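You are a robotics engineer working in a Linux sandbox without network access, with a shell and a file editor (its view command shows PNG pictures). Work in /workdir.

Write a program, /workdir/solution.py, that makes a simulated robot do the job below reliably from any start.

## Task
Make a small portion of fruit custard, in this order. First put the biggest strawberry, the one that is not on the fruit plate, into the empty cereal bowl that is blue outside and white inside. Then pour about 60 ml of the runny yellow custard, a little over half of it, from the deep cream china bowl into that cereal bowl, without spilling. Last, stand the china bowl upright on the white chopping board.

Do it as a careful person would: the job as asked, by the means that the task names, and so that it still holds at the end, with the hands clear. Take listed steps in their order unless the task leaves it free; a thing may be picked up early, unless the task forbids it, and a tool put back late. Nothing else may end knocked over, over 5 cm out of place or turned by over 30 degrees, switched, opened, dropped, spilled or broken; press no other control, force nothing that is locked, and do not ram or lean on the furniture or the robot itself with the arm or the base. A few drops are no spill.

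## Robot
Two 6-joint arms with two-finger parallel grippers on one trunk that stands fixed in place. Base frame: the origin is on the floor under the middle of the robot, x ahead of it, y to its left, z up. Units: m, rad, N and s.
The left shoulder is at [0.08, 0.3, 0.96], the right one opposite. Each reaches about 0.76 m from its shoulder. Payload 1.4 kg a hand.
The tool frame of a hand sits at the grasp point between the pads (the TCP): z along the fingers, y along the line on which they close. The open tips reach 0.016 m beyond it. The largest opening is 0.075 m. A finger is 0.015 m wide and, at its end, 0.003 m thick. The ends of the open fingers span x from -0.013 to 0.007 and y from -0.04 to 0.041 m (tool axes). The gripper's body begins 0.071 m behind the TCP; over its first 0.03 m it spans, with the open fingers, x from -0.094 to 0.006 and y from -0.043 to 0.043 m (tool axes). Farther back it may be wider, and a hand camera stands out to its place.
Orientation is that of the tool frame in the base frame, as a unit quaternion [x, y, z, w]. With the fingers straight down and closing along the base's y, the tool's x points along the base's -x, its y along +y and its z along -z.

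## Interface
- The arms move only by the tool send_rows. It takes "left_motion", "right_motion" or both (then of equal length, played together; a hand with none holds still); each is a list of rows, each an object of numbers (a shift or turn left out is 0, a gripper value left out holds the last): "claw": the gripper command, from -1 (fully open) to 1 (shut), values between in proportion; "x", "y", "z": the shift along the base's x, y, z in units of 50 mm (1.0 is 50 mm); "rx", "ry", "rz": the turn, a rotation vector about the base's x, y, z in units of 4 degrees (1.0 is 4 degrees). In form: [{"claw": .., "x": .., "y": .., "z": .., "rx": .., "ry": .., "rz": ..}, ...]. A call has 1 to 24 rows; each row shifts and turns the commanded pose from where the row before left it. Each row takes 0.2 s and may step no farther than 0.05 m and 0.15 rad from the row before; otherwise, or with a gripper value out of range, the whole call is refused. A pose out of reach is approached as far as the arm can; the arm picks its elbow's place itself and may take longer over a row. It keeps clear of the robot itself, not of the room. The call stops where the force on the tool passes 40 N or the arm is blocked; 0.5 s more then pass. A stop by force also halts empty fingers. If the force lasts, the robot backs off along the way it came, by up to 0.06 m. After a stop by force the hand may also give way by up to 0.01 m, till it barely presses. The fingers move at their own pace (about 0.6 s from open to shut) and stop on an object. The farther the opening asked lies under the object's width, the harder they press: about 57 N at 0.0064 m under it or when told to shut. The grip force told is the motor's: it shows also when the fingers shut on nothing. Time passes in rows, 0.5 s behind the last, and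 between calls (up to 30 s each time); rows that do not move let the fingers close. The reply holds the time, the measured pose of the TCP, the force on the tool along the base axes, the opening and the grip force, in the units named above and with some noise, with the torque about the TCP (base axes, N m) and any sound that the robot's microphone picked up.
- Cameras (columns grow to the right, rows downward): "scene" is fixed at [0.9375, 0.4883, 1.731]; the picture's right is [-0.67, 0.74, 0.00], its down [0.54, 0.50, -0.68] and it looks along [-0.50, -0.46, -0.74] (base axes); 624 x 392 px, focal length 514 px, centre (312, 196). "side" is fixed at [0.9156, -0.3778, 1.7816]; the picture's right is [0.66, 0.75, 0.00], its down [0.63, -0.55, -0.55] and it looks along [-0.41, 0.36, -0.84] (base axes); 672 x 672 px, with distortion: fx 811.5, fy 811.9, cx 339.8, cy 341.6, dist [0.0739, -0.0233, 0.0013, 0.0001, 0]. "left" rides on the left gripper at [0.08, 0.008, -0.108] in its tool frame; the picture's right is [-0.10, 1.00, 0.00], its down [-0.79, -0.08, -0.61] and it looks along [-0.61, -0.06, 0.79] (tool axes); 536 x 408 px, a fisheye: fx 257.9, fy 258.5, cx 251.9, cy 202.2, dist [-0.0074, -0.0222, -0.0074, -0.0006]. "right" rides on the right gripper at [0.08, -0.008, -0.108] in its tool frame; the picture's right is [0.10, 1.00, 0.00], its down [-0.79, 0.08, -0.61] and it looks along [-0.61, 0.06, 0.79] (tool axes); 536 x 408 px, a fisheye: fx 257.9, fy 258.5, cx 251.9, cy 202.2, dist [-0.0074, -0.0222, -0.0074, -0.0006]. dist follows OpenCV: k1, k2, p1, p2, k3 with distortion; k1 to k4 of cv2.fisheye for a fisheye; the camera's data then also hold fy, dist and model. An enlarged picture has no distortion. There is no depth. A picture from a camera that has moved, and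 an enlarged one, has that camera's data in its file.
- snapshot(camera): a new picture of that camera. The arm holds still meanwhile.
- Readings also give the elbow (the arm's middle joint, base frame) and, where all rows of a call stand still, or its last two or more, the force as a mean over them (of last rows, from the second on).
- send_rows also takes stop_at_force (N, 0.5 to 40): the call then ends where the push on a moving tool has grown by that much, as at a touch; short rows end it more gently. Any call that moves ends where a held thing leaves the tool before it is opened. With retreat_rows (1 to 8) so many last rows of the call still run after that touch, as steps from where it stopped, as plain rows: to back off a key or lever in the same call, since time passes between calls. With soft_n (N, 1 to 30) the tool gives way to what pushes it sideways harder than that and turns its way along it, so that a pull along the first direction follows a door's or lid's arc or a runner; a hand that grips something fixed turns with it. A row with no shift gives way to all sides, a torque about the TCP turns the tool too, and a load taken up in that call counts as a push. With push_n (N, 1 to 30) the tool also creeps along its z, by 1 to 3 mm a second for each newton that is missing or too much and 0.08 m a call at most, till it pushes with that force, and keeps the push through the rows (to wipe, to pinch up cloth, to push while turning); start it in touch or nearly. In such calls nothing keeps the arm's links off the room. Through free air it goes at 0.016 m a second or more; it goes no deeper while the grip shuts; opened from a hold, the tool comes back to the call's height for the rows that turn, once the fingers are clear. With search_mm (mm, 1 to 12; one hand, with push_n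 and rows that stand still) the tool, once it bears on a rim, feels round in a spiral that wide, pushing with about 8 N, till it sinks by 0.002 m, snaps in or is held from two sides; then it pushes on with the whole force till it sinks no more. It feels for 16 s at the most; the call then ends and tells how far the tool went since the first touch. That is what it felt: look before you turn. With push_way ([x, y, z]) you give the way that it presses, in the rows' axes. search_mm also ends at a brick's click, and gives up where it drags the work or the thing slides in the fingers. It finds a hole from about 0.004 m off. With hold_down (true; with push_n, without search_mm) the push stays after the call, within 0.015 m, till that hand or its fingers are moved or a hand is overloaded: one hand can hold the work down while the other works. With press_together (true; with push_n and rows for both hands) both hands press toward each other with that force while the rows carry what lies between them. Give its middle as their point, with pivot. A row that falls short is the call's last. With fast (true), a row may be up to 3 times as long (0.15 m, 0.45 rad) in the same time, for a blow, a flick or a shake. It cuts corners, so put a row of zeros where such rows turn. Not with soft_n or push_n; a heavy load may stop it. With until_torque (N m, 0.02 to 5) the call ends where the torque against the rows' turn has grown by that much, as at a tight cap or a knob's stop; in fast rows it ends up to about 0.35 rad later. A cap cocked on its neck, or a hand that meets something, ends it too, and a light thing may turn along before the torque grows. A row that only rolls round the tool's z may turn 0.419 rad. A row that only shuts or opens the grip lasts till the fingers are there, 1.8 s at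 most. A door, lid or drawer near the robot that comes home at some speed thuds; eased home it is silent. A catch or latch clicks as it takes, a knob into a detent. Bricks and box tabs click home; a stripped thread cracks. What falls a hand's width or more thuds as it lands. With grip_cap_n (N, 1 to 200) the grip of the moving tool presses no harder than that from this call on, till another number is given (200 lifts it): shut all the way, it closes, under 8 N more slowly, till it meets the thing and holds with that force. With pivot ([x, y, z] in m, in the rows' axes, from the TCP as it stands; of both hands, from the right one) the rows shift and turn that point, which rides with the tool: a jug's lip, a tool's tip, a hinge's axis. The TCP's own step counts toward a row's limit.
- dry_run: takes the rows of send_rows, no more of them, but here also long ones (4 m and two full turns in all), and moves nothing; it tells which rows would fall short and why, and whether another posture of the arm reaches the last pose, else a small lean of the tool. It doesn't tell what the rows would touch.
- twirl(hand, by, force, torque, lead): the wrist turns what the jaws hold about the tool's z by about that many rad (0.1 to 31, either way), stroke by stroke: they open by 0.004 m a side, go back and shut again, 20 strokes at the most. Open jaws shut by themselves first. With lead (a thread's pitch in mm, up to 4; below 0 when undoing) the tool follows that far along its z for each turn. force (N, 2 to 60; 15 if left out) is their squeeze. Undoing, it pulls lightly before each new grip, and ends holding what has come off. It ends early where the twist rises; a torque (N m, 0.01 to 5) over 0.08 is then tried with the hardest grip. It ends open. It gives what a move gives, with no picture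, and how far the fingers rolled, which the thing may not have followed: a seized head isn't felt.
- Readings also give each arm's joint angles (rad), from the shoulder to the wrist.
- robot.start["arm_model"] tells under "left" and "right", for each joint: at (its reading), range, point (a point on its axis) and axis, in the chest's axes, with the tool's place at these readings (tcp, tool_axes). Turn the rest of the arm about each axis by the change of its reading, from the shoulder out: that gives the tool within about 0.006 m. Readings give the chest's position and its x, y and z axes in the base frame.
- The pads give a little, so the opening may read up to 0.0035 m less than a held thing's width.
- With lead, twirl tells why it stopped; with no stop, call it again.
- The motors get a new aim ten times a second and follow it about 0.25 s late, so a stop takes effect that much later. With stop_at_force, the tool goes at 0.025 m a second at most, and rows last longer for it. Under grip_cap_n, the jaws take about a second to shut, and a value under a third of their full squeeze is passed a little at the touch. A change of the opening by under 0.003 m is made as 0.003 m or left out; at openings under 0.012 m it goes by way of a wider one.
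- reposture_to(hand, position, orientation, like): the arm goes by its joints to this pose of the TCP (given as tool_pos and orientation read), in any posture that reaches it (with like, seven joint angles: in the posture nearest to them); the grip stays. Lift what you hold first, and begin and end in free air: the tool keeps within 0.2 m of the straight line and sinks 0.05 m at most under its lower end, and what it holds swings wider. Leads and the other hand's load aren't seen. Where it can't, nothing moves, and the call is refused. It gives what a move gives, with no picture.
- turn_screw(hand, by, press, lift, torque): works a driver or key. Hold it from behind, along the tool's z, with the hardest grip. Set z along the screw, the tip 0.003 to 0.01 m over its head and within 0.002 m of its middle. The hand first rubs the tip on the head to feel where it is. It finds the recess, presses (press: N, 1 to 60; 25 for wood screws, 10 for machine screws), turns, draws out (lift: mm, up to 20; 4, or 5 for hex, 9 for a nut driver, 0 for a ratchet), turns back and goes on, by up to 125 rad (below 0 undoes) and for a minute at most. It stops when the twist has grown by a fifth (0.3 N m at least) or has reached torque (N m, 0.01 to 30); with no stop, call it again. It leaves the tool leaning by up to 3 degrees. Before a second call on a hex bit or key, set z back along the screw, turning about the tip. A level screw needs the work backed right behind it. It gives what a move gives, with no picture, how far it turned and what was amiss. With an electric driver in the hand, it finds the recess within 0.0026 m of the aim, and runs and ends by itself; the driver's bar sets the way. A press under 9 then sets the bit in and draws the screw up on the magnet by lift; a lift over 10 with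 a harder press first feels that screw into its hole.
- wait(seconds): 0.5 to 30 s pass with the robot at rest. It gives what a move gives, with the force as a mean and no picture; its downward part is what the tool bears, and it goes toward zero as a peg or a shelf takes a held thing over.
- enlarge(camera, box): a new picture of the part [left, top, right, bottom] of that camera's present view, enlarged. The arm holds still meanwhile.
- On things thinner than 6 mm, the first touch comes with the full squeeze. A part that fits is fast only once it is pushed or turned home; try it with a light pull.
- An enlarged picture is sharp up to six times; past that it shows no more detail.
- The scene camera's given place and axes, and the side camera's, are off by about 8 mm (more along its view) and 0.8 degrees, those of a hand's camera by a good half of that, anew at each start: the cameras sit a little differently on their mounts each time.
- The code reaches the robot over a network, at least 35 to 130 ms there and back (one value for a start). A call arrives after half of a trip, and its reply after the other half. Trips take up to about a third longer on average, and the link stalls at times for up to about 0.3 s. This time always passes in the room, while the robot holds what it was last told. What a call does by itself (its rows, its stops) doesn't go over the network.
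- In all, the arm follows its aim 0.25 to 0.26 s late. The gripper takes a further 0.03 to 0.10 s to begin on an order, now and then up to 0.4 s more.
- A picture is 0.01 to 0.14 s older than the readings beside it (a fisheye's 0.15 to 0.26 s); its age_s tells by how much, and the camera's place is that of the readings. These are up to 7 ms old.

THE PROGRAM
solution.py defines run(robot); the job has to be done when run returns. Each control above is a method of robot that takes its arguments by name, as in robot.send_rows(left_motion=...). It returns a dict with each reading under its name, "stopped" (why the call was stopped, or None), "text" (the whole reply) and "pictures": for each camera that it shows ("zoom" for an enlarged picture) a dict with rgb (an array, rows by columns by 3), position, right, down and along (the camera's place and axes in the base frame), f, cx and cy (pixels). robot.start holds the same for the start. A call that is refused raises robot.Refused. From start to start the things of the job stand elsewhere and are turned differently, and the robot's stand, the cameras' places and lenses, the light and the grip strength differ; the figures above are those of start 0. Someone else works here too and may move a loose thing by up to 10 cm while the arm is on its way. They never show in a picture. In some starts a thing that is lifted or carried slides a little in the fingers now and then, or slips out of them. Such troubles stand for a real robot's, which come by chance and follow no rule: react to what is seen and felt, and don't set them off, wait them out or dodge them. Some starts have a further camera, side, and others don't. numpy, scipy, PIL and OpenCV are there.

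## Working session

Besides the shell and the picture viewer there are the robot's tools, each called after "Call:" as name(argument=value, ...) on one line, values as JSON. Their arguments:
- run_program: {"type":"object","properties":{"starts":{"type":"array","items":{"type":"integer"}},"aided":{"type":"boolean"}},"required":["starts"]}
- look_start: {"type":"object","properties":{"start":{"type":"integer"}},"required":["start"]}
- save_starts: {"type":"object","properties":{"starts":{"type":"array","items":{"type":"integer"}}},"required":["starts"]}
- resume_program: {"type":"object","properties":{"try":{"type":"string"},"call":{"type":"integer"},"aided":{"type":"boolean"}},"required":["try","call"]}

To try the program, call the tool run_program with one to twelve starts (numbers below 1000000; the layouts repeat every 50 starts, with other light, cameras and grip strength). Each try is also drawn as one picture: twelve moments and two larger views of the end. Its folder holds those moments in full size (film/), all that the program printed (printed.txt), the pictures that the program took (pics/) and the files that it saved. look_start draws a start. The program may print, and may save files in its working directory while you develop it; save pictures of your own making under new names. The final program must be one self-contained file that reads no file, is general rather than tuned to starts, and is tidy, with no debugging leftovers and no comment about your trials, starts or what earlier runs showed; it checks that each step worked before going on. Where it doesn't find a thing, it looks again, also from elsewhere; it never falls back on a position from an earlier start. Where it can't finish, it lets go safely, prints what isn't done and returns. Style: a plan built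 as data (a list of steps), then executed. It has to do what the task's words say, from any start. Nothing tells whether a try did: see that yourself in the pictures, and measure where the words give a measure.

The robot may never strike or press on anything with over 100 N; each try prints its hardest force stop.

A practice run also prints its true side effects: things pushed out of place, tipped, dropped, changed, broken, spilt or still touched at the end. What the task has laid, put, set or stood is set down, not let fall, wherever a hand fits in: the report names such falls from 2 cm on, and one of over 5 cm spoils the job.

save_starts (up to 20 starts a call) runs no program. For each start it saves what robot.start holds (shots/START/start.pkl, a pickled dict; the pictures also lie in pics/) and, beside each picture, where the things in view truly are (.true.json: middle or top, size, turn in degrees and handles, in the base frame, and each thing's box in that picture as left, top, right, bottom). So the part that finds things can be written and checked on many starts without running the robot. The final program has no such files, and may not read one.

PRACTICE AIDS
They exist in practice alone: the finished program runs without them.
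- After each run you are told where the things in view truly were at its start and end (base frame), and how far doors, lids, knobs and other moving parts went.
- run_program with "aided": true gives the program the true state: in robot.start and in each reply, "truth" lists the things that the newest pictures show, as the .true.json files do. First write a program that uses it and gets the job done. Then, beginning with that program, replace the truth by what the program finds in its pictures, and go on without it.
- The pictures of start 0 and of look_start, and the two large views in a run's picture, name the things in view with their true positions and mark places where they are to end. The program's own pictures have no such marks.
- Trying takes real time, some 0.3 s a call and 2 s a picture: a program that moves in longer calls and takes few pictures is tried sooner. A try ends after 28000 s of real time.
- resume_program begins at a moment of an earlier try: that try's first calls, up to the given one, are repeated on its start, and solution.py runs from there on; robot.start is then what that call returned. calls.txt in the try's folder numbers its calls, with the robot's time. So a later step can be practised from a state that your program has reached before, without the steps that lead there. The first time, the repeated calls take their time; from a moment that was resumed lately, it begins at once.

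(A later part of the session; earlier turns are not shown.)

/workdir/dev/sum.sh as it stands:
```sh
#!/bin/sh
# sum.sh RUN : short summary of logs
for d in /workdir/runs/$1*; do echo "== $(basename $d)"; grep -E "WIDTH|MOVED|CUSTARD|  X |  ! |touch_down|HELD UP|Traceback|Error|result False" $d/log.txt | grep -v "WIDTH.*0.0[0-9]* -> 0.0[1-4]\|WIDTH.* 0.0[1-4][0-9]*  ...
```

Call:
run_program(starts=[17454,643685,95086,21101,33707,48213,26569,61122,14377,52730,38888,29165])

```text
start 17454: the program ran to its end; ended at 224 s after 187 calls; force stops 0; side effects: none; picture: runs/056_start17454/film.png
truly, at the start (base frame, m): big strawberry middle [0.422, -0.009, 0.918], turned -34.0 degrees; cereal bowl middle [0.592, -0.145, 0.934], turned -90.0 degrees; deep china bowl middle [0.495, -0.332, 0.926], turned 149.0 degrees; chopping board top [0.492, 0.227, 0.912], turned 69.0 degrees; chopping board middle [0.492, 0.227, 0.906], turned 69.0 degrees; top counter drawer middle [0.632, -0.3, 0.771], slid to 0.0 (shut 0.0, open 0.475); spoon middle [0.682, -0.365, 0.909], turned 85.0 degrees; baking cupboard door middle [0.434, 0.313, 0.506], turned to 0.0 degrees (shut 0.0, open 108.0); kitchen scale tare button middle [0.708, 0.239, 0.919], slid to -0.0 (shut 0.0, open 0.002); second counter drawer middle [0.632, -0.3, 0.629], slid to 0.0 (shut 0.0, open 0.475)
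truly, at the end (base frame, m): big strawberry middle [0.609, -0.14, 0.926], turned -54.0 degrees; cereal bowl middle [0.592, -0.145, 0.934], turned -90.0 degrees; deep china bowl middle [0.507, 0.171, 0.938], turned -162.0 degrees; chopping board top [0.492, 0.227, 0.912], turned 69.0 degrees; chopping board middle [0.492, 0.227, 0.906], turned 69.0 degrees; spoon middle [0.682, -0.365, 0.909], turned 85.0 degrees; top counter drawer middle [0.632, -0.3, 0.771], slid to 0.0 (shut 0.0, open 0.475)
truly, parts that move: top counter drawer slides from 0 (shut) to 475 (open) mm: 0 at the start, 0 to 0 on the way, 0 at the end; baking cupboard door turns from 0 (shut) to 108 (open) degrees: 0 at the start, 0 to 0 on the way, 0 at the end; kitchen scale tare button slides from 0 (shut) to 2 (open) mm: -0 at the start, -0 to -0 on the way, -0 at the end; second counter drawer slides from 0 (shut) to 475 (open) mm: 0 at the start, 0 to 0 on the way, 0 at the end
Done, with about 60 ml of custard poured.

start 643685: the program ran to its end; ended at 254 s after 204 calls; force stops 0; side effects: none; picture: runs/056_start643685/film.png
truly, at the start (base frame, m): big strawberry middle [0.417, -0.066, 0.918], turned -140.0 degrees; cereal bowl middle [0.612, -0.044, 0.934], turned 88.0 degrees; deep china bowl middle [0.45, -0.249, 0.926], turned -165.0 degrees; chopping board top [0.51, 0.221, 0.912], turned 80.0 degrees; chopping board middle [0.51, 0.221, 0.906], turned 80.0 degrees; top counter drawer middle [0.632, -0.25, 0.771], slid to 0.0 (shut 0.0, open 0.475); kitchen scale tare button middle [0.708, 0.289, 0.919], slid to -0.0 (shut 0.0, open 0.002); spoon middle [0.682, -0.315, 0.909], turned 85.0 degrees; baking cupboard door middle [0.434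, 0.363, 0.506], turned to 0.0 degrees (shut 0.0, open 108.0); second counter drawer middle [0.632, -0.25, 0.629], slid to 0.0 (shut 0.0, open 0.475)
truly, at the end (base frame, m): big strawberry middle [0.635, -0.041, 0.927], turned -170.0 degrees; cereal bowl middle [0.612, -0.044, 0.934], turned 88.0 degrees; deep china bowl middle [0.519, 0.162, 0.938], turned -126.0 degrees; chopping board top [0.51, 0.221, 0.912], turned 80.0 degrees; chopping board middle [0.51, 0.221, 0.906], turned 80.0 degrees; kitchen scale tare button middle [0.708, 0.289, 0.919], slid to -0.0 (shut 0.0, open 0.002)
truly, parts that move: top counter drawer slides from 0 (shut) to 475 (open) mm: 0 at the start, 0 to 0 on the way, 0 at the end; kitchen scale tare button slides from 0 (shut) to 2 (open) mm: -0 at the start, -0 to -0 on the way, -0 at the end; baking cupboard door turns from 0 (shut) to 108 (open) degrees: 0 at the start, 0 to 0 on the way, 0 at the end; second counter drawer slides from 0 (shut) to 475 (open) mm: 0 at the start, 0 to 0 on the way, 0 at the end
Done, with about 61 ml of custard poured.

start 95086: the program ran to its end; ended at 203 s after 158 calls; force stops 0; side effects: none; picture: runs/056_start95086/film.png
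truly, at the start (base frame, m): big strawberry middle [0.466, -0.074, 0.918], turned -64.0 degrees; cereal bowl middle [0.592, -0.095, 0.934], turned -90.0 degrees; deep china bowl middle [0.472, -0.258, 0.926], turned 155.0 degrees; chopping board top [0.528, 0.182, 0.912], turned -87.0 degrees; chopping board middle [0.528, 0.182, 0.906], turned -87.0 degrees; top counter drawer middle [0.632, -0.25, 0.771], slid to 0.0 (shut 0.0, open 0.475); spoon middle [0.682, -0.315, 0.909], turned 85.0 degrees; kitchen scale tare button middle [0.708, 0.289, 0.919], slid to -0.0 (shut 0.0, open 0.002); baking cupboard door middle [0.434, 0.363, 0.506], turned to 0.0 degrees (shut 0.0, open 108.0); second counter drawer middle [0.632, -0.25, 0.629], slid to 0.0 (shut 0.0, open 0.475)
truly, at the end (base frame, m): big strawberry middle [0.607, -0.085, 0.926], turned -49.0 degrees; cereal bowl middle [0.592, -0.095, 0.934], turned -90.0 degrees; deep china bowl middle [0.555, 0.13, 0.938], turned -166.0 degrees; chopping board top [0.528, 0.182, 0.912], turned -87.0 degrees; chopping board middle [0.528, 0.182, 0.906], turned -87.0 degrees; spoon middle [0.682, -0.315, 0.909], turned 85.0 degrees; top counter drawer middle [0.632, -0.25, 0.771], slid to 0.0 (shut 0.0, open 0.475); kitchen scale tare button middle [0.708, 0.289, 0.919], slid to -0.0 (shut 0.0, open 0.002)
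truly, parts that move: top counter drawer slides from 0 (shut) to 475 (open) mm: 0 at the start, 0 to 0 on the way, 0 at the end; kitchen scale tare button slides from 0 (shut) to 2 (open) mm: -0 at the start, -0 to -0 on the way, -0 at the end; baking cupboard door turns from 0 (shut) to 108 (open) degrees: 0 at the start, 0 to 0 on the way, 0 at the end; second counter drawer slides from 0 (shut) to 475 (open) mm: 0 at the start, 0 to 0 on the way, 0 at the end
Done, with about 60 ml of custard poured.

start 21101: the program ran to its end; ended at 205 s after 168 calls; force stops 0; side effects: none; picture: runs/056_start21101/film.png
truly, at the start (base frame, m): big strawberry middle [0.46, -0.085, 0.918], turned -75.0 degrees; cereal bowl middle [0.623, -0.147, 0.934], turned 85.0 degrees; deep china bowl middle [0.572, -0.378, 0.926], turned 6.0 degrees; chopping board top [0.476, 0.165, 0.912], turned -81.0 degrees; chopping board middle [0.476, 0.165, 0.906], turned -81.0 degrees; top counter drawer middle [0.632, -0.3, 0.771], slid to 0.0 (shut 0.0, open 0.475); spoon middle [0.682, -0.365, 0.909], turned 85.0 degrees; baking cupboard door middle [0.434, 0.313, 0.506], turned to 0.0 degrees (shut 0.0, open 108.0); kitchen scale tare button middle [0.708, 0.239, 0.919], slid to -0.0 (shut 0.0, open 0.002); second counter drawer middle [0.632, -0.3, 0.629], slid to 0.0 (shut 0.0, open 0.475)
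truly, at the end (base frame, m): big strawberry middle [0.642, -0.14, 0.926], turned -90.0 degrees; cereal bowl middle [0.623, -0.147, 0.934], turned 85.0 degrees; deep china bowl middle [0.519, 0.112, 0.938], turned 54.0 degrees; chopping board top [0.476, 0.165, 0.912], turned -81.0 degrees; chopping board middle [0.476, 0.165, 0.906], turned -81.0 degrees; spoon middle [0.682, -0.365, 0.909], turned 85.0 degrees; top counter drawer middle [0.632, -0.3, 0.771], slid to 0.0 (shut 0.0, open 0.475)
truly, parts that move: top counter drawer slides from 0 (shut) to 475 (open) mm: 0 at the start, 0 to 0 on the way, 0 at the end; baking cupboard door turns from 0 (shut) to 108 (open) degrees: 0 at the start, 0 to 0 on the way, 0 at the end; kitchen scale tare button slides from 0 (shut) to 2 (open) mm: -0 at the start, -0 to -0 on the way, -0 at the end; second counter drawer slides from 0 (shut) to 475 (open) mm: 0 at the start, 0 to 0 on the way, 0 at the end
Done, with about 60 ml of custard poured.

start 33707: the program ran to its end; ended at 211 s after 171 calls; force stops 0; side effects: none; picture: runs/056_start33707/film.png
truly, at the start (base frame, m): big strawberry middle [0.448, -0.128, 0.918], turned -61.0 degrees; cereal bowl middle [0.601, -0.051, 0.934], turned -98.0 degrees; deep china bowl middle [0.536, -0.261, 0.926], turned -146.0 degrees; chopping board top [0.483, 0.222, 0.912], turned -79.0 degrees; chopping board middle [0.483, 0.222, 0.906], turned -79.0 degrees; top counter drawer middle [0.632, -0.25, 0.771], slid to 0.0 (shut 0.0, open 0.475); spoon middle [0.682, -0.315, 0.909], turned 85.0 degrees; kitchen scale tare button middle [0.708, 0.289, 0.919], slid to -0.0 (shut 0.0, open 0.002); baking cupboard door middle [0.434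, 0.363, 0.506], turned to 0.0 degrees (shut 0.0, open 108.0); second counter drawer middle [0.632, -0.25, 0.629], slid to 0.0 (shut 0.0, open 0.475)
truly, at the end (base frame, m): big strawberry middle [0.601, -0.057, 0.925], turned -79.0 degrees; cereal bowl middle [0.601, -0.051, 0.934], turned -97.0 degrees; deep china bowl middle [0.492, 0.171, 0.938], turned -103.0 degrees; chopping board top [0.483, 0.222, 0.912], turned -79.0 degrees; chopping board middle [0.483, 0.222, 0.906], turned -79.0 degrees; spoon middle [0.682, -0.315, 0.909], turned 85.0 degrees; kitchen scale tare button middle [0.708, 0.289, 0.919], slid to -0.0 (shut 0.0, open 0.002); top counter drawer middle [0.632, -0.25, 0.771], slid to 0.0 (shut 0.0, open 0.475)
truly, parts that move: top counter drawer slides from 0 (shut) to 475 (open) mm: 0 at the start, 0 to 0 on the way, 0 at the end; kitchen scale tare button slides from 0 (shut) to 2 (open) mm: -0 at the start, -0 to -0 on the way, -0 at the end; baking cupboard door turns from 0 (shut) to 108 (open) degrees: 0 at the start, 0 to 0 on the way, 0 at the end; second counter drawer slides from 0 (shut) to 475 (open) mm: 0 at the start, 0 to 0 on the way, 0 at the end
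Done, with about 59 ml of custard poured.

start 48213: the program ran to its end; ended at 215 s after 178 calls; force stops 0; side effects: none; picture: runs/056_start48213/film.png
truly, at the start (base frame, m): big strawberry middle [0.534, -0.033, 0.918], turned -53.0 degrees; cereal bowl middle [0.673, -0.085, 0.934], turned 179.0 degrees; deep china bowl middle [0.587, -0.309, 0.926], turned 177.0 degrees; chopping board top [0.562, 0.242, 0.912], turned 97.0 degrees; chopping board middle [0.562, 0.242, 0.906], turned 97.0 degrees; top counter drawer middle [0.682, -0.3, 0.771], slid to 0.0 (shut 0.0, open 0.475); spoon middle [0.732, -0.365, 0.909], turned 85.0 degrees; kitchen scale tare button middle [0.758, 0.239, 0.919], slid to -0.0 (shut 0.0, open 0.002); second counter drawer middle [0.682, -0.3, 0.629], slid to 0.0 (shut 0.0, open 0.475); baking cupboard door middle [0.484, 0.313, 0.506], turned to 0.0 degrees (shut 0.0, open 108.0); glass sugar bowl middle [0.82, -0.238, 0.926], turned -90.0 degrees; kitchen scale middle [0.84, 0.3, 0.909], turned -86.0 degrees
truly, at the end (base frame, m): big strawberry middle [0.668, -0.101, 0.925], turned -91.0 degrees; cereal bowl middle [0.673, -0.085, 0.934], turned 179.0 degrees; deep china bowl middle [0.545, 0.161, 0.938], turned -137.0 degrees; chopping board top [0.562, 0.242, 0.912], turned 97.0 degrees; chopping board middle [0.562, 0.242, 0.906], turned 97.0 degrees; spoon middle [0.732, -0.365, 0.909], turned 85.0 degrees; top counter drawer middle [0.682, -0.3, 0.771], slid to 0.0 (shut 0.0, open 0.475)
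truly, parts that move: top counter drawer slides from 0 (shut) to 475 (open) mm: 0 at the start, 0 to 0 on the way, 0 at the end; kitchen scale tare button slides from 0 (shut) to 2 (open) mm: -0 at the start, -0 to -0 on the way, -0 at the end; second counter drawer slides from 0 (shut) to 475 (open) mm: 0 at the start, 0 to 0 on the way, 0 at the end; baking cupboard door turns from 0 (shut) to 108 (open) degrees: 0 at the start, 0 to 0 on the way, 0 at the end
Done, with about 59 ml of custard poured.

start 26569: the program ran to its end; ended at 252 s after 208 calls; force stops 0; side effects: none; picture: runs/056_start26569/film.png
truly, at the start (base frame, m): big strawberry middle [0.449, -0.061, 0.918], turned -171.0 degrees; cereal bowl middle [0.669, -0.08, 0.934], turned 84.0 degrees; deep china bowl middle [0.529, -0.371, 0.926], turned 52.0 degrees; chopping board top [0.554, 0.222, 0.912], turned -87.0 degrees; chopping board middle [0.554, 0.222, 0.906], turned -87.0 degrees; top counter drawer middle [0.632, -0.3, 0.771], slid to 0.0 (shut 0.0, open 0.475); spoon middle [0.682, -0.365, 0.909], turned 85.0 degrees; baking cupboard door middle [0.434, 0.313, 0.506], turned to 0.0 degrees (shut 0.0, open 108.0); kitchen scale tare button middle [0.708, 0.239, 0.919], slid to -0.0 (shut 0.0, open 0.002); second counter drawer middle [0.632, -0.3, 0.629], slid to 0.0 (shut 0.0, open 0.475)
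truly, at the end (base frame, m): big strawberry middle [0.688, -0.077, 0.926], turned 165.0 degrees; cereal bowl middle [0.669, -0.08, 0.934], turned 84.0 degrees; deep china bowl middle [0.547, 0.158, 0.938], turned 103.0 degrees; chopping board top [0.554, 0.222, 0.912], turned -87.0 degrees; chopping board middle [0.554, 0.222, 0.906], turned -87.0 degrees; spoon middle [0.682, -0.365, 0.909], turned 85.0 degrees; top counter drawer middle [0.632, -0.3, 0.771], slid to 0.0 (shut 0.0, open 0.475)
truly, parts that move: top counter drawer slides from 0 (shut) to 475 (open) mm: 0 at the start, 0 to 0 on the way, 0 at the end; baking cupboard door turns from 0 (shut) to 108 (open) degrees: 0 at the start, 0 to 0 on the way, 0 at the end; kitchen scale tare button slides from 0 (shut) to 2 (open) mm: -0 at the start, -0 to -0 on the way, -0 at the end; second counter drawer slides from 0 (shut) to 475 (open) mm: 0 at the start, 0 to 0 on the way, 0 at the end
Done, with about 56 ml of custard poured.

start 61122: the program ran to its end; ended at 236 s after 187 calls; force stops 0; side effects: none; picture: runs/056_start61122/film.png
truly, at the start (base frame, m): big strawberry middle [0.431, -0.16, 0.918], turned -71.0 degrees; cereal bowl middle [0.592, -0.095, 0.934], turned -90.0 degrees; deep china bowl middle [0.508, -0.285, 0.926], turned -131.0 degrees; chopping board top [0.497, 0.149, 0.912], turned 93.0 degrees; chopping board middle [0.497, 0.149, 0.906], turned 93.0 degrees; top counter drawer middle [0.632, -0.25, 0.771], slid to 0.0 (shut 0.0, open 0.475); spoon middle [0.682, -0.315, 0.909], turned 85.0 degrees; kitchen scale tare button middle [0.708, 0.289, 0.919], slid to -0.0 (shut 0.0, open 0.002); baking cupboard door middle [0.434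, 0.363, 0.506], turned to 0.0 degrees (shut 0.0, open 108.0); second counter drawer middle [0.632, -0.25, 0.629], slid to 0.0 (shut 0.0, open 0.475)
truly, at the end (base frame, m): big strawberry middle [0.611, -0.082, 0.927], turned -68.0 degrees; cereal bowl middle [0.592, -0.095, 0.934], turned -90.0 degrees; deep china bowl middle [0.524, 0.092, 0.938], turned -90.0 degrees; chopping board top [0.497, 0.149, 0.912], turned 93.0 degrees; chopping board middle [0.497, 0.149, 0.906], turned 93.0 degrees; spoon middle [0.682, -0.315, 0.909], turned 85.0 degrees; top counter drawer middle [0.632, -0.25, 0.771], slid to 0.0 (shut 0.0, open 0.475); kitchen scale tare button middle [0.708, 0.289, 0.919], slid to -0.0 (shut 0.0, open 0.002)
truly, parts that move: top counter drawer slides from 0 (shut) to 475 (open) mm: 0 at the start, 0 to 0 on the way, 0 at the end; kitchen scale tare button slides from 0 (shut) to 2 (open) mm: -0 at the start, -0 to -0 on the way, -0 at the end; baking cupboard door turns from 0 (shut) to 108 (open) degrees: 0 at the start, 0 to 0 on the way, 0 at the end; second counter drawer slides from 0 (shut) to 475 (open) mm: 0 at the start, 0 to 0 on the way, 0 at the end
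Done, with about 59 ml of custard poured.

start 14377: the program ran to its end; ended at 204 s after 162 calls; force stops 0; side effects: none; picture: runs/056_start14377/film.png
truly, at the start (base frame, m): big strawberry middle [0.432, -0.017, 0.918], turned -2.0 degrees; cereal bowl middle [0.592, -0.095, 0.934], turned -90.0 degrees; deep china bowl middle [0.523, -0.273, 0.926], turned 168.0 degrees; chopping board top [0.483, 0.206, 0.912], turned 99.0 degrees; chopping board middle [0.483, 0.206, 0.906], turned 99.0 degrees; top counter drawer middle [0.632, -0.25, 0.771], slid to 0.0 (shut 0.0, open 0.475); spoon middle [0.682, -0.315, 0.909], turned 85.0 degrees; kitchen scale tare button middle [0.708, 0.289, 0.919], slid to -0.0 (shut 0.0, open 0.002); baking cupboard door middle [0.434, 0.363, 0.506], turned to 0.0 degrees (shut 0.0, open 108.0); second counter drawer middle [0.632, -0.25, 0.629], slid to 0.0 (shut 0.0, open 0.475)
truly, at the end (base frame, m): big strawberry middle [0.611, -0.085, 0.926], turned -18.0 degrees; cereal bowl middle [0.592, -0.095, 0.934], turned -90.0 degrees; deep china bowl middle [0.513, 0.146, 0.938], turned -147.0 degrees; chopping board top [0.483, 0.206, 0.912], turned 99.0 degrees; chopping board middle [0.483, 0.206, 0.906], turned 99.0 degrees; spoon middle [0.682, -0.315, 0.909], turned 85.0 degrees; kitchen scale tare button middle [0.708, 0.289, 0.919], slid to -0.0 (shut 0.0, open 0.002); top counter drawer middle [0.632, -0.25, 0.771], slid to 0.0 (shut 0.0, open 0.475)
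truly, parts that move: top counter drawer slides from 0 (shut) to 475 (open) mm: 0 at the start, 0 to 0 on the way, 0 at the end; kitchen scale tare button slides from 0 (shut) to 2 (open) mm: -0 at the start, -0 to -0 on the way, -0 at the end; baking cupboard door turns from 0 (shut) to 108 (open) degrees: 0 at the start, 0 to 0 on the way, 0 at the end; second counter drawer slides from 0 (shut) to 475 (open) mm: 0 at the start, 0 to 0 on the way, 0 at the end
Done, with about 61 ml of custard poured.

start 52730: the program ran to its end; ended at 207 s after 165 calls; force stops 0; side effects: none; picture: runs/056_start52730/film.png
truly, at the start (base frame, m): big strawberry middle [0.434, -0.055, 0.918], turned -169.0 degrees; cereal bowl middle [0.586, -0.104, 0.934], turned 166.0 degrees; deep china bowl middle [0.556, -0.391, 0.926], turned 130.0 degrees; chopping board top [0.516, 0.156, 0.912], turned 91.0 degrees; chopping board middle [0.516, 0.156, 0.906], turned 91.0 degrees; top counter drawer middle [0.632, -0.3, 0.771], slid to 0.0 (shut 0.0, open 0.475); spoon middle [0.682, -0.365, 0.909], turned 85.0 degrees; baking cupboard door middle [0.434, 0.313, 0.506], turned to 0.0 degrees (shut 0.0, open 108.0); kitchen scale tare button middle [0.708, 0.239, 0.919], slid to -0.0 (shut 0.0, open 0.002); second counter drawer middle [0.632, -0.3, 0.629], slid to 0.0 (shut 0.0, open 0.475)
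truly, at the end (base frame, m): big strawberry middle [0.597, -0.106, 0.926], turned 178.0 degrees; cereal bowl middle [0.586, -0.104, 0.934], turned 166.0 degrees; deep china bowl middle [0.541, 0.09, 0.938], turned 178.0 degrees; chopping board top [0.516, 0.156, 0.912], turned 91.0 degrees; chopping board middle [0.516, 0.156, 0.906], turned 91.0 degrees; spoon middle [0.682, -0.365, 0.909], turned 85.0 degrees; top counter drawer middle [0.632, -0.3, 0.771], slid to 0.0 (shut 0.0, open 0.475)
truly, parts that move: top counter drawer slides from 0 (shut) to 475 (open) mm: 0 at the start, 0 to 0 on the way, 0 at the end; baking cupboard door turns from 0 (shut) to 108 (open) degrees: 0 at the start, 0 to 0 on the way, 0 at the end; kitchen scale tare button slides from 0 (shut) to 2 (open) mm: -0 at the start, -0 to -0 on the way, -0 at the end; second counter drawer slides from 0 (shut) to 475 (open) mm: 0 at the start, 0 to 0 on the way, 0 at the end
Done, with about 56 ml of custard poured.

start 38888: the program ran to its end; ended at 220 s after 182 calls; force stops 0; side effects: none; picture: runs/056_start38888/film.png
truly, at the start (base frame, m): big strawberry middle [0.478, 0.003, 0.918], turned 164.0 degrees; cereal bowl middle [0.608, -0.131, 0.934], turned -90.0 degrees; deep china bowl middle [0.503, -0.309, 0.926], turned 160.0 degrees; chopping board top [0.513, 0.317, 0.912], turned -74.0 degrees; chopping board middle [0.513, 0.317, 0.906], turned -74.0 degrees; top counter drawer middle [0.632, -0.25, 0.771], slid to 0.0 (shut 0.0, open 0.475); spoon middle [0.682, -0.315, 0.909], turned 85.0 degrees; kitchen scale tare button middle [0.708, 0.289, 0.919], slid to -0.0 (shut 0.0, open 0.002); baking cupboard door middle [0.434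, 0.363, 0.506], turned to 0.0 degrees (shut 0.0, open 108.0); second counter drawer middle [0.632, -0.25, 0.629], slid to 0.0 (shut 0.0, open 0.475)
truly, at the end (base frame, m): big strawberry middle [0.611, -0.129, 0.926], turned 142.0 degrees; cereal bowl middle [0.608, -0.131, 0.934], turned -90.0 degrees; deep china bowl middle [0.521, 0.226, 0.938], turned -150.0 degrees; chopping board top [0.513, 0.317, 0.912], turned -74.0 degrees; chopping board middle [0.513, 0.317, 0.906], turned -74.0 degrees; spoon middle [0.682, -0.315, 0.909], turned 85.0 degrees; top counter drawer middle [0.632, -0.25, 0.771], slid to 0.0 (shut 0.0, open 0.475); kitchen scale tare button middle [0.708, 0.289, 0.919], slid to -0.0 (shut 0.0, open 0.002)
truly, parts that move: top counter drawer slides from 0 (shut) to 475 (open) mm: 0 at the start, 0 to 0 on the way, 0 at the end; kitchen scale tare button slides from 0 (shut) to 2 (open) mm: -0 at the start, -0 to -0 on the way, -0 at the end; baking cupboard door turns from 0 (shut) to 108 (open) degrees: 0 at the start, 0 to 0 on the way, 0 at the end; second counter drawer slides from 0 (shut) to 475 (open) mm: 0 at the start, 0 to 0 on the way, 0 at the end
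Done, with about 60 ml of custard poured.

start 29165: the program ran to its end; ended at 280 s after 235 calls; force stops 0; side effects: none; picture: runs/056_start29165/film.png
truly, at the start (base frame, m): big strawberry middle [0.468, 0.062, 0.918], turned 60.0 degrees; cereal bowl middle [0.672, 0.03, 0.934], turned 171.0 degrees; deep china bowl middle [0.579, -0.267, 0.926], turned 157.0 degrees; chopping board top [0.58, 0.291, 0.912], turned 90.0 degrees; chopping board middle [0.58, 0.291, 0.906], turned 90.0 degrees; top counter drawer middle [0.682, -0.2, 0.771], slid to 0.0 (shut 0.0, open 0.475); spoon middle [0.732, -0.265, 0.909], turned 85.0 degrees; kitchen scale tare button middle [0.758, 0.339, 0.919], slid to -0.0 (shut 0.0, open 0.002); second counter drawer middle [0.682, -0.2, 0.629], slid to 0.0 (shut 0.0, open 0.475); baking cupboard door middle [0.484, 0.413, 0.506], turned to 0.0 degrees (shut 0.0, open 108.0)
truly, at the end (base frame, m): big strawberry middle [0.661, 0.038, 0.928], turned 49.0 degrees; cereal bowl middle [0.64, 0.025, 0.934], turned 169.0 degrees; deep china bowl middle [0.536, 0.188, 0.938], turned -165.0 degrees; chopping board top [0.58, 0.291, 0.912], turned 91.0 degrees; chopping board middle [0.58, 0.291, 0.906], turned 91.0 degrees; spoon middle [0.732, -0.265, 0.909], turned 85.0 degrees; kitchen scale tare button middle [0.758, 0.339, 0.919], slid to -0.0 (shut 0.0, open 0.002); top counter drawer middle [0.682, -0.2, 0.771], slid to 0.0 (shut 0.0, open 0.475)
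truly, parts that move: top counter drawer slides from 0 (shut) to 475 (open) mm: 0 at the start, 0 to 0 on the way, 0 at the end; kitchen scale tare button slides from 0 (shut) to 2 (open) mm: -0 at the start, -0 to -0 on the way, -0 at the end; second counter drawer slides from 0 (shut) to 475 (open) mm: 0 at the start, 0 to 0 on the way, 0 at the end; baking cupboard door turns from 0 (shut) to 108 (open) degrees: 0 at the start, 0 to 0 on the way, 0 at the end
Trouble while trying to pour 60 ml of custard into the cereal bowl: the china bowl has slid too far in the fingers.
Done, with about 57 ml of custard poured.
```

```bash
cd /workdir && sh dev/sum.sh 056 150; grep -h " shut " runs/056*/log.txt | grep -v left | awk '{print $0}' | grep -o "width.*force [0-9.]*" | sort | head -40
```

```text
== 056_start14377
 101.2 gauge CUSTARD 109.9 POURED 0.0
 131.2 gauge CUSTARD 65.1 POURED 44.8
 165.3 gauge CUSTARD 49.0 POURED 60.9
 190.4 touch_down z-h 19 21 14 12 6 1 -3 -3 -3 -3
== 056_start17454
 95.5 gauge CUSTARD 111.2 POURED 0.0
 109.0 WIDTH call 91 wait 0.0065 -> 0.0061 [0.6123, -0.2361, 1.0678]
 121.8 gauge CUSTARD 73.8 POURED 37.4
 150.4 gauge CUSTARD 71.9 POURED 39.3
 183.6 gauge CUSTARD 51.5 POURED 59.7
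 195.0 WIDTH call 164 send_rows 0.0061 -> 0.0049 [0.4864, 0.0421, 1.0394]
 210.1 touch_down z-h 18 20 14 11 5 0 0 -0 -0
== 056_start21101
 85.4 WIDTH call 65 send_rows 0.0072 -> 0.0069 [0.5449, -0.4206, 0.9462]
 104.0 gauge CUSTARD 108.5 POURED 0.0
 134.7 gauge CUSTARD 61.4 POURED 47.1
 166.9 gauge CUSTARD 48.9 POURED 59.6
 192.0 touch_down z-h 20 18 16 11 7 1 -2 -2 -2 -2
== 056_start26569
 106.4 gauge CUSTARD 110.1 POURED 0.0
 136.3 gauge CUSTARD 65.9 POURED 44.2
 139.3 WIDTH call 112 send_rows 0.007 -> 0.0066 [0.68, -0.1867, 1.0466]
 150.6 gauge CUSTARD 64.3 POURED 45.8
 179.7 gauge CUSTARD 58.4 POURED 51.7
 213.7 gauge CUSTARD 54.4 POURED 55.7
 224.9 WIDTH call 187 send_rows 0.0066 -> 0.0062 [0.5211, 0.0722, 1.0481]
 238.0 touch_down z-h 17 16 9 4 -1 -1 -1 -1
== 056_start29165
 106.0 WIDTH call 86 send_rows 0.0066 -> 0.0055 [0.5545, -0.3119, 0.9665]
 122.2 WIDTH call 99 send_rows 0.0055 -> 0.0051 [0.5519, -0.3049, 1.0636]
 133.4 touch_down z-h 18 14 8 4 -2 -4 -4 -4
 177.8 gauge CUSTARD 104.7 POURED 0.0
 210.0 gauge CUSTARD 49.4 POURED 55.3
 226.5 WIDTH call 190 wait 0.0066 -> 0.0062 [0.6543, -0.0587, 1.0794]
 241.7 gauge CUSTARD 47.2 POURED 57.5
 265.6 touch_down z-h 18 9 0 -1 -1 -1
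== 056_start33707
 107.0 gauge CUSTARD 108.4 POURED 0.0
 139.2 gauge CUSTARD 63.0 POURED 45.4
 157.2 WIDTH call 129 wait 0.0069 -> 0.0066 [0.6349, -0.1407, 1.0375]
 173.1 gauge CUSTARD 49.6 POURED 58.8
 196.7 touch_down z-h 16 17 14 7 3 1 0 0
== 056_start38888
 102.3 gauge CUSTARD 109.3 POURED 0.0
 105.3 WIDTH call 89 send_rows 0.007 -> 0.0067 [0.6305, -0.2326, 1.0663]
 116.0 gauge CUSTARD 108.8 POURED 0.5
 147.3 gauge CUSTARD 61.1 POURED 48.2
 179.4 gauge CUSTARD 49.4 POURED 59.9
 202.0 WIDTH call 170 send_rows 0.0063 -> 0.006 [0.5263, 0.1957, 0.987]
 203.8 touch_down z-h 15 11 10 9 15
== 056_start48213
 110.1 gauge CUSTARD 104.2 POURED 0.0
 142.8 gauge CUSTARD 51.4 POURED 52.8
 175.6 gauge CUSTARD 45.6 POURED 58.6
 200.0 touch_down z-h 17 15 12 5 1 -0 -1 -1
== 056_start52730
 106.8 gauge CUSTARD 104.3 POURED 0.0
 121.2 WIDTH call 95 send_rows 0.0073 -> 0.007 [0.6188, -0.1879, 1.0704]
 135.5 gauge CUSTARD 52.2 POURED 52.2
 167.9 gauge CUSTARD 48.1 POURED 56.2
 193.2 touch_down z-h 20 19 16 11 5 2 -1 -1 -1 -1
== 056_start61122
 104.9 gauge CUSTARD 108.0 POURED 0.0
 117.6 WIDTH call 90 send_rows 0.007 -> 0.0066 [0.6301, -0.1818, 1.0538]
 130.8 gauge CUSTARD 79.9 POURED 28.1
 162.3 gauge CUSTARD 62.3 POURED 45.7
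 196.3 gauge CUSTARD 49.2 POURED 58.8
 222.2 touch_down z-h 18 19 14 10 5 0 -4 -5 -4 -4
== 056_start643685
 95.4 gauge CUSTARD 108.5 POURED 0.0
 110.5 WIDTH call 84 wait 0.0073 -> 0.007 [0.652, -0.1371, 1.0538]
 123.3 gauge CUSTARD 62.4 POURED 46.1
 154.0 gauge CUSTARD 59.9 POURED 48.6
 186.8 gauge CUSTARD 53.7 POURED 54.8
 218.2 gauge CUSTARD 47.3 POURED 61.2
 239.6 touch_down z-h 19 20 14 11 7 1 0 0 0
== 056_start95086
 105.3 gauge CUSTARD 111.1 POURED 0.0
 134.1 gauge CUSTARD 69.3 POURED 41.8
 166.8 gauge CUSTARD 51.4 POURED 59.7
 189.8 touch_down z-h 14 16 11 5 2 -1 -2 -2 -2
width 0.0065 force 52.8
width 0.0066 force 52.4
width 0.0066 force 52.7
width 0.0068 force 51.8
width 0.0069 force 52.5
width 0.0070 force 49.6
width 0.0070 force 51.5
width 0.0070 force 53.7
width 0.0070 force 56.0
width 0.0070 force 58.1
width 0.0072 force 56.4
width 0.0073 force 54.5
width 0.0073 force 59.5
width 0.0090 force 53.2
width 0.0351 force 3.0
width 0.0353 force 2.5
width 0.0355 force 1.8
width 0.0355 force 4.0
width 0.0357 force 2.5
width 0.0359 force 2.9
width 0.0359 force 2.9
width 0.0360 force 1.4
width 0.0360 force 18.1
width 0.0362 force 1.7
width 0.0363 force 1.0
width 0.0363 force 1.2
width 0.0363 force 1.6
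width 0.0363 force 2.3
width 0.0365 force 2.0
width 0.0365 force 2.1
width 0.0365 force 2.3
width 0.0378 force 2.3
width 0.0381 force 0.7
width 0.0390 force 0.9
width 0.0393 force 0.7
```

View /workdir/runs/056_start29165/film.png

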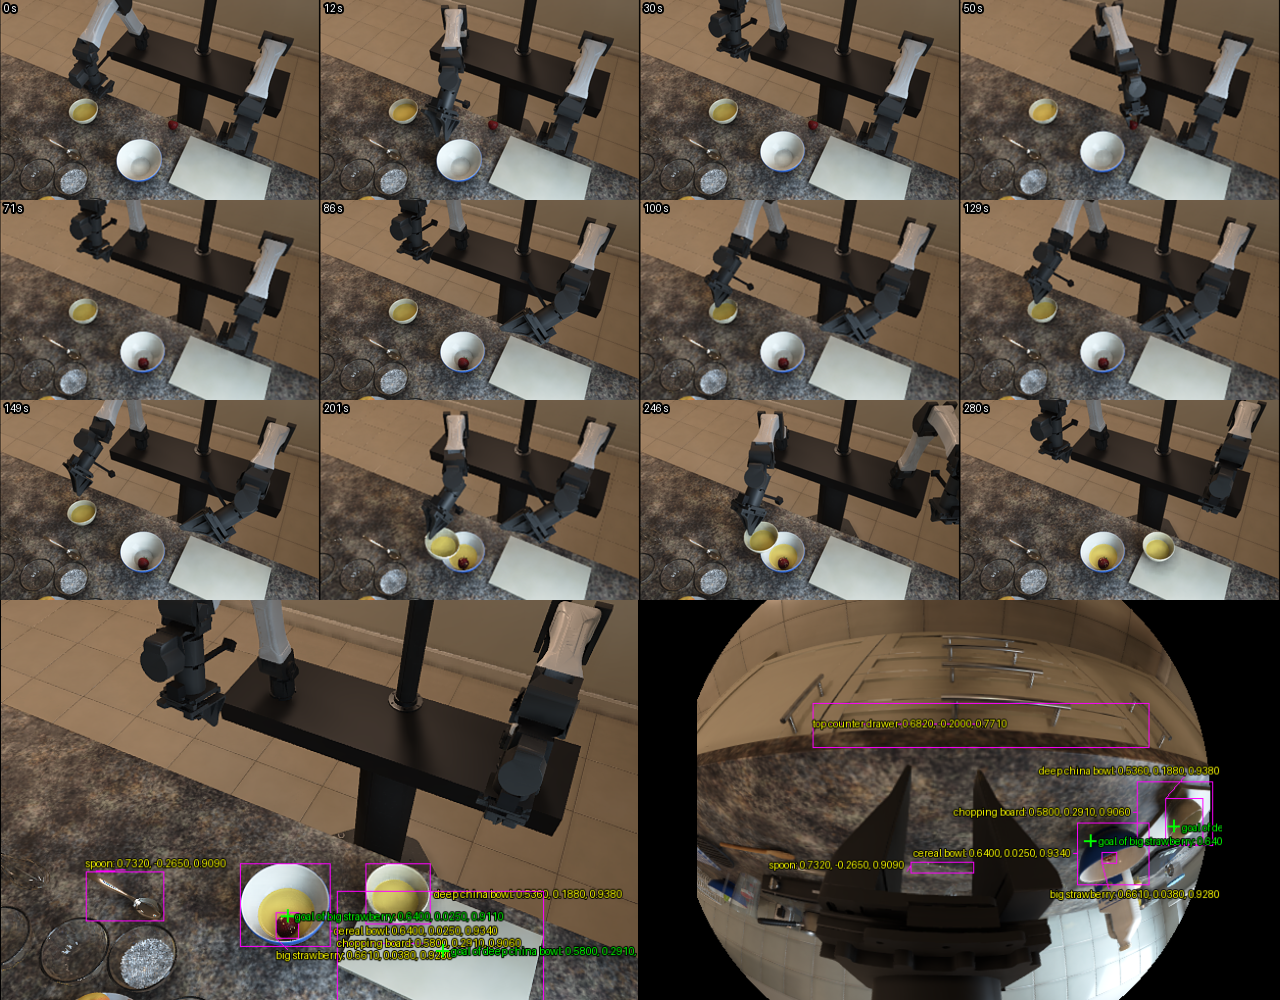

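```bash
cd /workdir && grep -H " shut .*width 0.03" runs/056*/log.txt | sed 's/runs.056_start//;s/.log.txt//' | cut -c1-120; tail -22 runs/056_start38888/log.txt | cut -c1-220
```

```text
14377:  21.9   shut (calls 16-16) right at [429.2 -16.6 920.7] width 0.0363 force 1.2
14377:  26.2   shut (calls 18-18) right at [431.4 -19.1 921.1] width 0.0359 force 2.9
17454:  24.3   shut (calls 20-20) right at [413.8 -7.2 920.5] width 0.0365 force 2.0
21101:  23.2   shut (calls 19-19) right at [453.9 -80.2 922.6] width 0.0390 force 0.9
21101:  27.1   shut (calls 21-21) right at [453.8 -80.1 922.5] width 0.0393 force 0.7
21101:  31.0   shut (calls 23-23) right at [454.0 -80.5 922.5] width 0.0360 force 18.1
26569:  23.4   shut (calls 18-18) right at [442.7 -59.3 922.6] width 0.0363 force 1.0
26569:  27.6   shut (calls 20-20) right at [441.9 -59.5 922.5] width 0.0355 force 1.8
26569:  31.7   shut (calls 22-22) right at [441.9 -59.3 922.4] width 0.0351 force 3.0
29165:  49.9   shut (calls 42-42) right at [462.5 71.0 922.1] width 0.0355 force 4.0
33707:  26.0   shut (calls 22-22) right at [444.2 -143.4 921.2] width 0.0363 force 2.3
38888:  23.8   shut (calls 19-19) right at [472.0 23.3 924.2] width 0.0365 force 2.3
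48213:  28.2   shut (calls 24-24) right at [530.1 -49.5 916.5] width 0.0365 force 2.1
52730:  27.3   shut (calls 21-21) right at [432.4 -54.5 919.0] width 0.0360 force 1.4
52730:  31.5   shut (calls 23-23) right at [432.5 -53.3 919.4] width 0.0353 force 2.5
61122:  21.9   shut (calls 17-17) right at [425.8 -165.6 924.3] width 0.0381 force 0.7
61122:  26.1   shut (calls 19-19) right at [425.8 -165.7 924.2] width 0.0378 force 2.3
643685:  21.0   shut (calls 16-16) right at [410.7 -71.6 921.3] width 0.0362 force 1.7
643685:  25.1   shut (calls 18-18) right at [410.2 -72.4 921.3] width 0.0357 force 2.5
95086:  21.9   shut (calls 18-18) right at [462.2 -78.9 925.0] width 0.0363 force 1.6
95086:  26.0   shut (calls 20-20) right at [462.4 -78.8 925.3] width 0.0359 force 2.9
 184.3      find_board 160_side [512.0 328.0 912.0] tilt 90.0 sup 0.36
 184.3     standing_pose [525.5 193.5 950.4] pitch 55 roll 16 rel 
 192.9   settle (calls 161-162) right to [497.2 163.5 1025.4] miss [3.5 -7.2 0.6] [-0.6 -0.3  0. ] elbow 0.80
 192.9      find_board 163_scene [508.0 320.0 912.0] tilt 90.0 sup 0.89
 192.9      find_board 164_side [516.0 324.0 912.0] tilt 90.0 sup 0.32
 200.0   settle (calls 166-168) right to [525.5 193.5 968.4] miss [0.1 1.0 -3.3] [-0.2  0.1 -0.2] elbow 0.56 trail [0.8 3.5 -2.1] [0.1 0.7 -7.2]
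 202.0    WIDTH call 170 send_rows 0.0063 -> 0.006 [0.5263, 0.1957, 0.987]
 203.8   touch_down (calls 169-172) z-h 15 11 10 9 15
 203.8   before open [525.0 194.1 965.8] w 0.0060   
 204.8    WIDTH call 173 send_rows 0.006 -> 0.036 [0.527, 0.1967, 1.003]
 206.8   settle (calls 174-174) right to [509.9 178.1 1005.8] miss [2.6 4.1 -0.5] [ 1.2 -0.6 -0.1] elbow 0.72
 214.4   swing (calls 176-177) right at [251.8 -408.5 1012.3] dq [-0.02  0.01 -0.05  0.03 -0.01 -0.02]
 214.4      find_china 178_scene [507.0 219.0 946.0] tilt 5.5 sup 0.84
 214.4      find_board 178_scene [508.0 320.0 912.0] tilt 90.0 sup 0.90
 214.4      find_china 179_side [524.2 244.0 955.4] tilt 0.3 sup 0.84
 214.4      find_board 179_side [516.0 324.0 912.0] tilt 90.0 sup 0.34
 214.4 STEP result True
 214.4 STEP clear the hands call 179
 217.2   swing (calls 180-180) right at [275.2 -296.8 1003.2] dq [ 0.   -0.01  0.    0.01 -0.    0.02]
 219.6   swing (calls 182-182) left at [268.9 304.5 1005.4] dq [ 0.01  0.   -0.01  0.01  0.01  0.02]
 219.6 STEP result True
 219.6 cpu 22
```

```bash
cd /workdir && ls -t dev | head -20; ls -d runs/04[4-9]* runs/05[0-5]*; for d in runs/04[4-9]* runs/05[0-5]*; do echo "== $d"; head -c 700 $d/printed.txt; done 2>/dev/null | cut -c1-200 | head -230
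```

```text
t81.py
t80.py
exp_cap.py
solution_dev_043.py
m1.png
t79.py
t78.py
t77.py
t76.py
t75.py
t74.py
src_ctx8_before
t73.py
t72.py
t71.py
t70.py
solution_final_v1.py
t64.py
t63.py
t62.py
runs/044_start17454
runs/045_start17454
runs/046_start17454
runs/047_start17454
runs/048_start17454
runs/049_start17454
runs/050_start17454
runs/051_start17454
runs/052_start17454
runs/053_start17454
runs/054_start17454
runs/055_start17454
== runs/044_start17454
{'right_tool_pos': [0.4127, -0.006, 1.0161], 'right_orientation': [-0.331, 0.916, 0.077, 0.212], 'right_wrist_force': [-7.8, -7.2, -5.7], 'right_ft_torque': [0.03, -0.09, -0.03], 'right_width': 0.0327
== runs/045_start17454
{'right_tool_pos': [0.2808, -0.3006, 1.0414], 'right_orientation': [-0.003, 0.989, 0.0, 0.146], 'right_wrist_force': [3.5, -0.2, 3.4], 'right_ft_torque': [0.05, -0.05, 0.04], 'right_width': 0.0464, 'r
== runs/046_start17454
{'right_tool_pos': [0.4131, -0.0048, 0.9277], 'right_orientation': [-0.331, 0.918, 0.075, 0.207], 'right_wrist_force': [-3.7, -2.7, -0.2], 'right_mean force': [0.28, 0.48, -0.4], 'right_ft_torque': [-
== runs/047_start17454
044 dt 0.90 0.0441 0.0 None
shut dt 1.20 0.0357 3.3 None
  still dt 0.90 0.0357 4.1 None
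  044 dt 1.00 0.0437 0.1 None
shut dt 1.30 0.035 5.3 None
  still dt 1.00 0.035 5.2 None
  044 dt 1.00 0.0441 0.0 None
shut dt 1.30 0.0353 4.5 None
  still dt 1.00 0.0353 5.3 None
  044 dt 1.10 0.0441 0.1 None
shut dt 1.60 0.0357 3.4 None
  still dt 1.00 0.0357 3.3 None
  044 dt 0.70 0.0437 0.1 None
shut dt 1.20 0.0353 3.6 None
  still dt 0.90 0.0353 4.2 None
  044 dt 0.80 0.0433 0.0 None
shut dt 1.30 0.0353 4.0 None
  still dt 1.00 0.0353 4.3 None
  044 dt 0.90 0.0445 0.0 None
== runs/048_start17454
0.045 1.6s 33.8 18.5N | 2.1s 33.8 5.7N | 2.5s 33.4 5.5N | 2.0s 33.4 4.7N | 2.0s 33.4 4.9N | 2.0s 33.4 5.1N | 1.9s 33.1 6.9N | 1.9s 33.4 5.1N | 1.9s 34.2 3.3N | 1.9s 33.8 3.8N | 1.9s 33.4 4.0N | 1.7s 3
1.2s 35.7 3.3N
cap 2.6s 35.0 5.2N | 2.8s 35.3 4.8N | 2.5s 35.3 5.0N | 2.5s 35.7 3.3N | 2.5s 35.7 4.1N | 2.6s 35.0 6.1N | 2.4s 35.7 3.2N | 2.6s 35.0 5.5N | 2.8s 35.3 4.6N | 2.6s 35.3 4.5N | 2.5s 35.7 3.5N | 2.5s 35.0
off 2.6s 35.0 4.5N | 2.5s 35.7 2.5N | 2.6s 35.3 4.0N | 3.1s 33.8 4.8N | 3.0s 31.2 17.3N THEN 1.2s 31.5 7.2N 0.8s 31.5 7.0N | 2.7s 32.3 3.7N | 2.8s 32.3 3.9N | 2.8s 32.7 2.4N== runs/050_start17454
39 2.9s 39.1 0.0N > 2.2s 32.3 18.0N | 2.0s 39.1 0.1N > 1.6s 33.1 3.9N | 1.9s 39.1 0.1N > 1.6s 32.7 3.8N | 2.0s 39.9 0.1N > 1.5s 33.4 3.0N | 2.0s 39.5 0.0N > 1.5s 33.1 4.0N | 2.0s 39.9 0.0N > 1.6s 33.4
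39:39.1/0.0 38:38.0/0.0 37:36.9/1.1 36:36.1/2.1 35:33.8/10.7 (1.3s) then 33.8/11.3
39:38.8/0.1 38:37.6/0.1 37:36.9/0.7 36:36.1/1.8 35:35.3/0.0 34:33.8/0.1 33:33.1/0.1 32:31.9/0.6 31:31.5/1.7 30:29.6/2.3 29:28.9/0.0 28:28.1/1.2 27:27.4/1.8 (1.4s) then 27.4/1.9
39:39.5/0.0 38:38.4/0.0 37:37.2/0.0 36:35.7/0.1 35:35.0/0.0 34:33.8/0.0 33:33.1/0.0 32:31.9/0.1 31:30.8/0.0 30:30.0/0.1 29:28.9/0.1 28:28.1/1.1 27:27.4/1.7 (1.3s) then 27.4/2.4
39:39.5/0.0 38:37.6/0.0 37:36.9/0.1 36:35.7/0.0 35:35.0/0.0 34:33.8/0.1 33:32.7/0.1 32:31.9/0.1 31:30.8/0.1 30:29.6/0.0 29:28.9/0.0 28:27.7/0.4 27:27.4/1.9 (1.2s) then 27.4/2.0
39:39.1/0.2 38:38.4/0.0 37:37.2/0.0 36:36.5/0.0 35:35.3/0.1 34:34.2/0.0 33:33.1/0.0 32== runs/052_start17454
['stopped', 'text', 'every row is in reach', 'pictures'] every row is in reach
1.70:34.6/10.5
== runs/053_start17454
3.7s 36.5 1.8N | 3.0s 35.7 2.2N | 2.8s 35.3 3.6N | 3.4s 32.3 4.4N | 3.0s 33.4 2.9N | 3.0s 33.4 3.2N | 2.9s 33.8 2.2N | 3.0s 32.7 5.4N | 3.0s 32.7 5.1N | 2.9s 33.4 3.4N | 3.0s 33.1 3.8N | 3.0s 33.4 2.6
== runs/054_start17454
3.7s 36.5 1.8N | 3.0s 35.7 2.2N | 2.8s 35.3 3.6N | 2.7s 36.5 1.1N | 2.8s 35.3 4.2N | 2.8s 36.5 1.3N | 2.7s 36.5 0.9N | 2.8s 36.1 1.8N | 2.7s 36.5 1.3N | 2.8s 35.7 2.3N | 2.8s 35.3 3.2N | 2.7s 36.5 0.7
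== runs/055_start17454
36.5/1.8 36.5/1.9 36.5/1.8 36.5/1.4 36.5/1.3
35.7/2.9 35.7/2.0 35.7/2.7 35.7/2.9 35.7/3.0
35.3/3.3 35.3/3.3 35.3/3.5 35.3/3.9 35.3/3.2
36.5/0.8 36.5/0.8 36.5/1.1 36.5/0.6 36.5/0.8
35.7/2.1 35.7/2.0 35.7/2.4 35.7/2.1 35.7/1.7
35.3/2.3 35.3/3.0 35.3/3.2 35.3/2.9 35.3/3.0
35.3/4.3 35.3/4.1 35.3/4.1 35.3/3.9 35.3/3.6
36.5/0.7 36.5/1.3 36.5/0.7 36.5/1.0 36.5/1.1
35.7/2.0 35.7/2.0 35.7/1.7 35.7/2.0 35.7/2.5
35.3/3.3 35.3/3.1 35.3/2.9 35.3/3.2 35.3/3.1
35.7/2.3 35.7/2.1 35.7/2.7 35.7/2.5 35.7/2.4
35.3/3.2 35.3/3.3 35.3/2.9 35.3/2.8 35.3/3.4
35.7/1.9 35.7/2.0 35.7/2.5 35.7/2.2 35.7/2.8
36.1/1.7 36.1/1.9 36.1/1.8 36.1/2.3 36.1/1.4
36.5/1.8 36.5/1.5 36.5/1.9 36.5/1.5 36.5/1.3
35.7/2.4 35.7/3.2 35.7/2.
```

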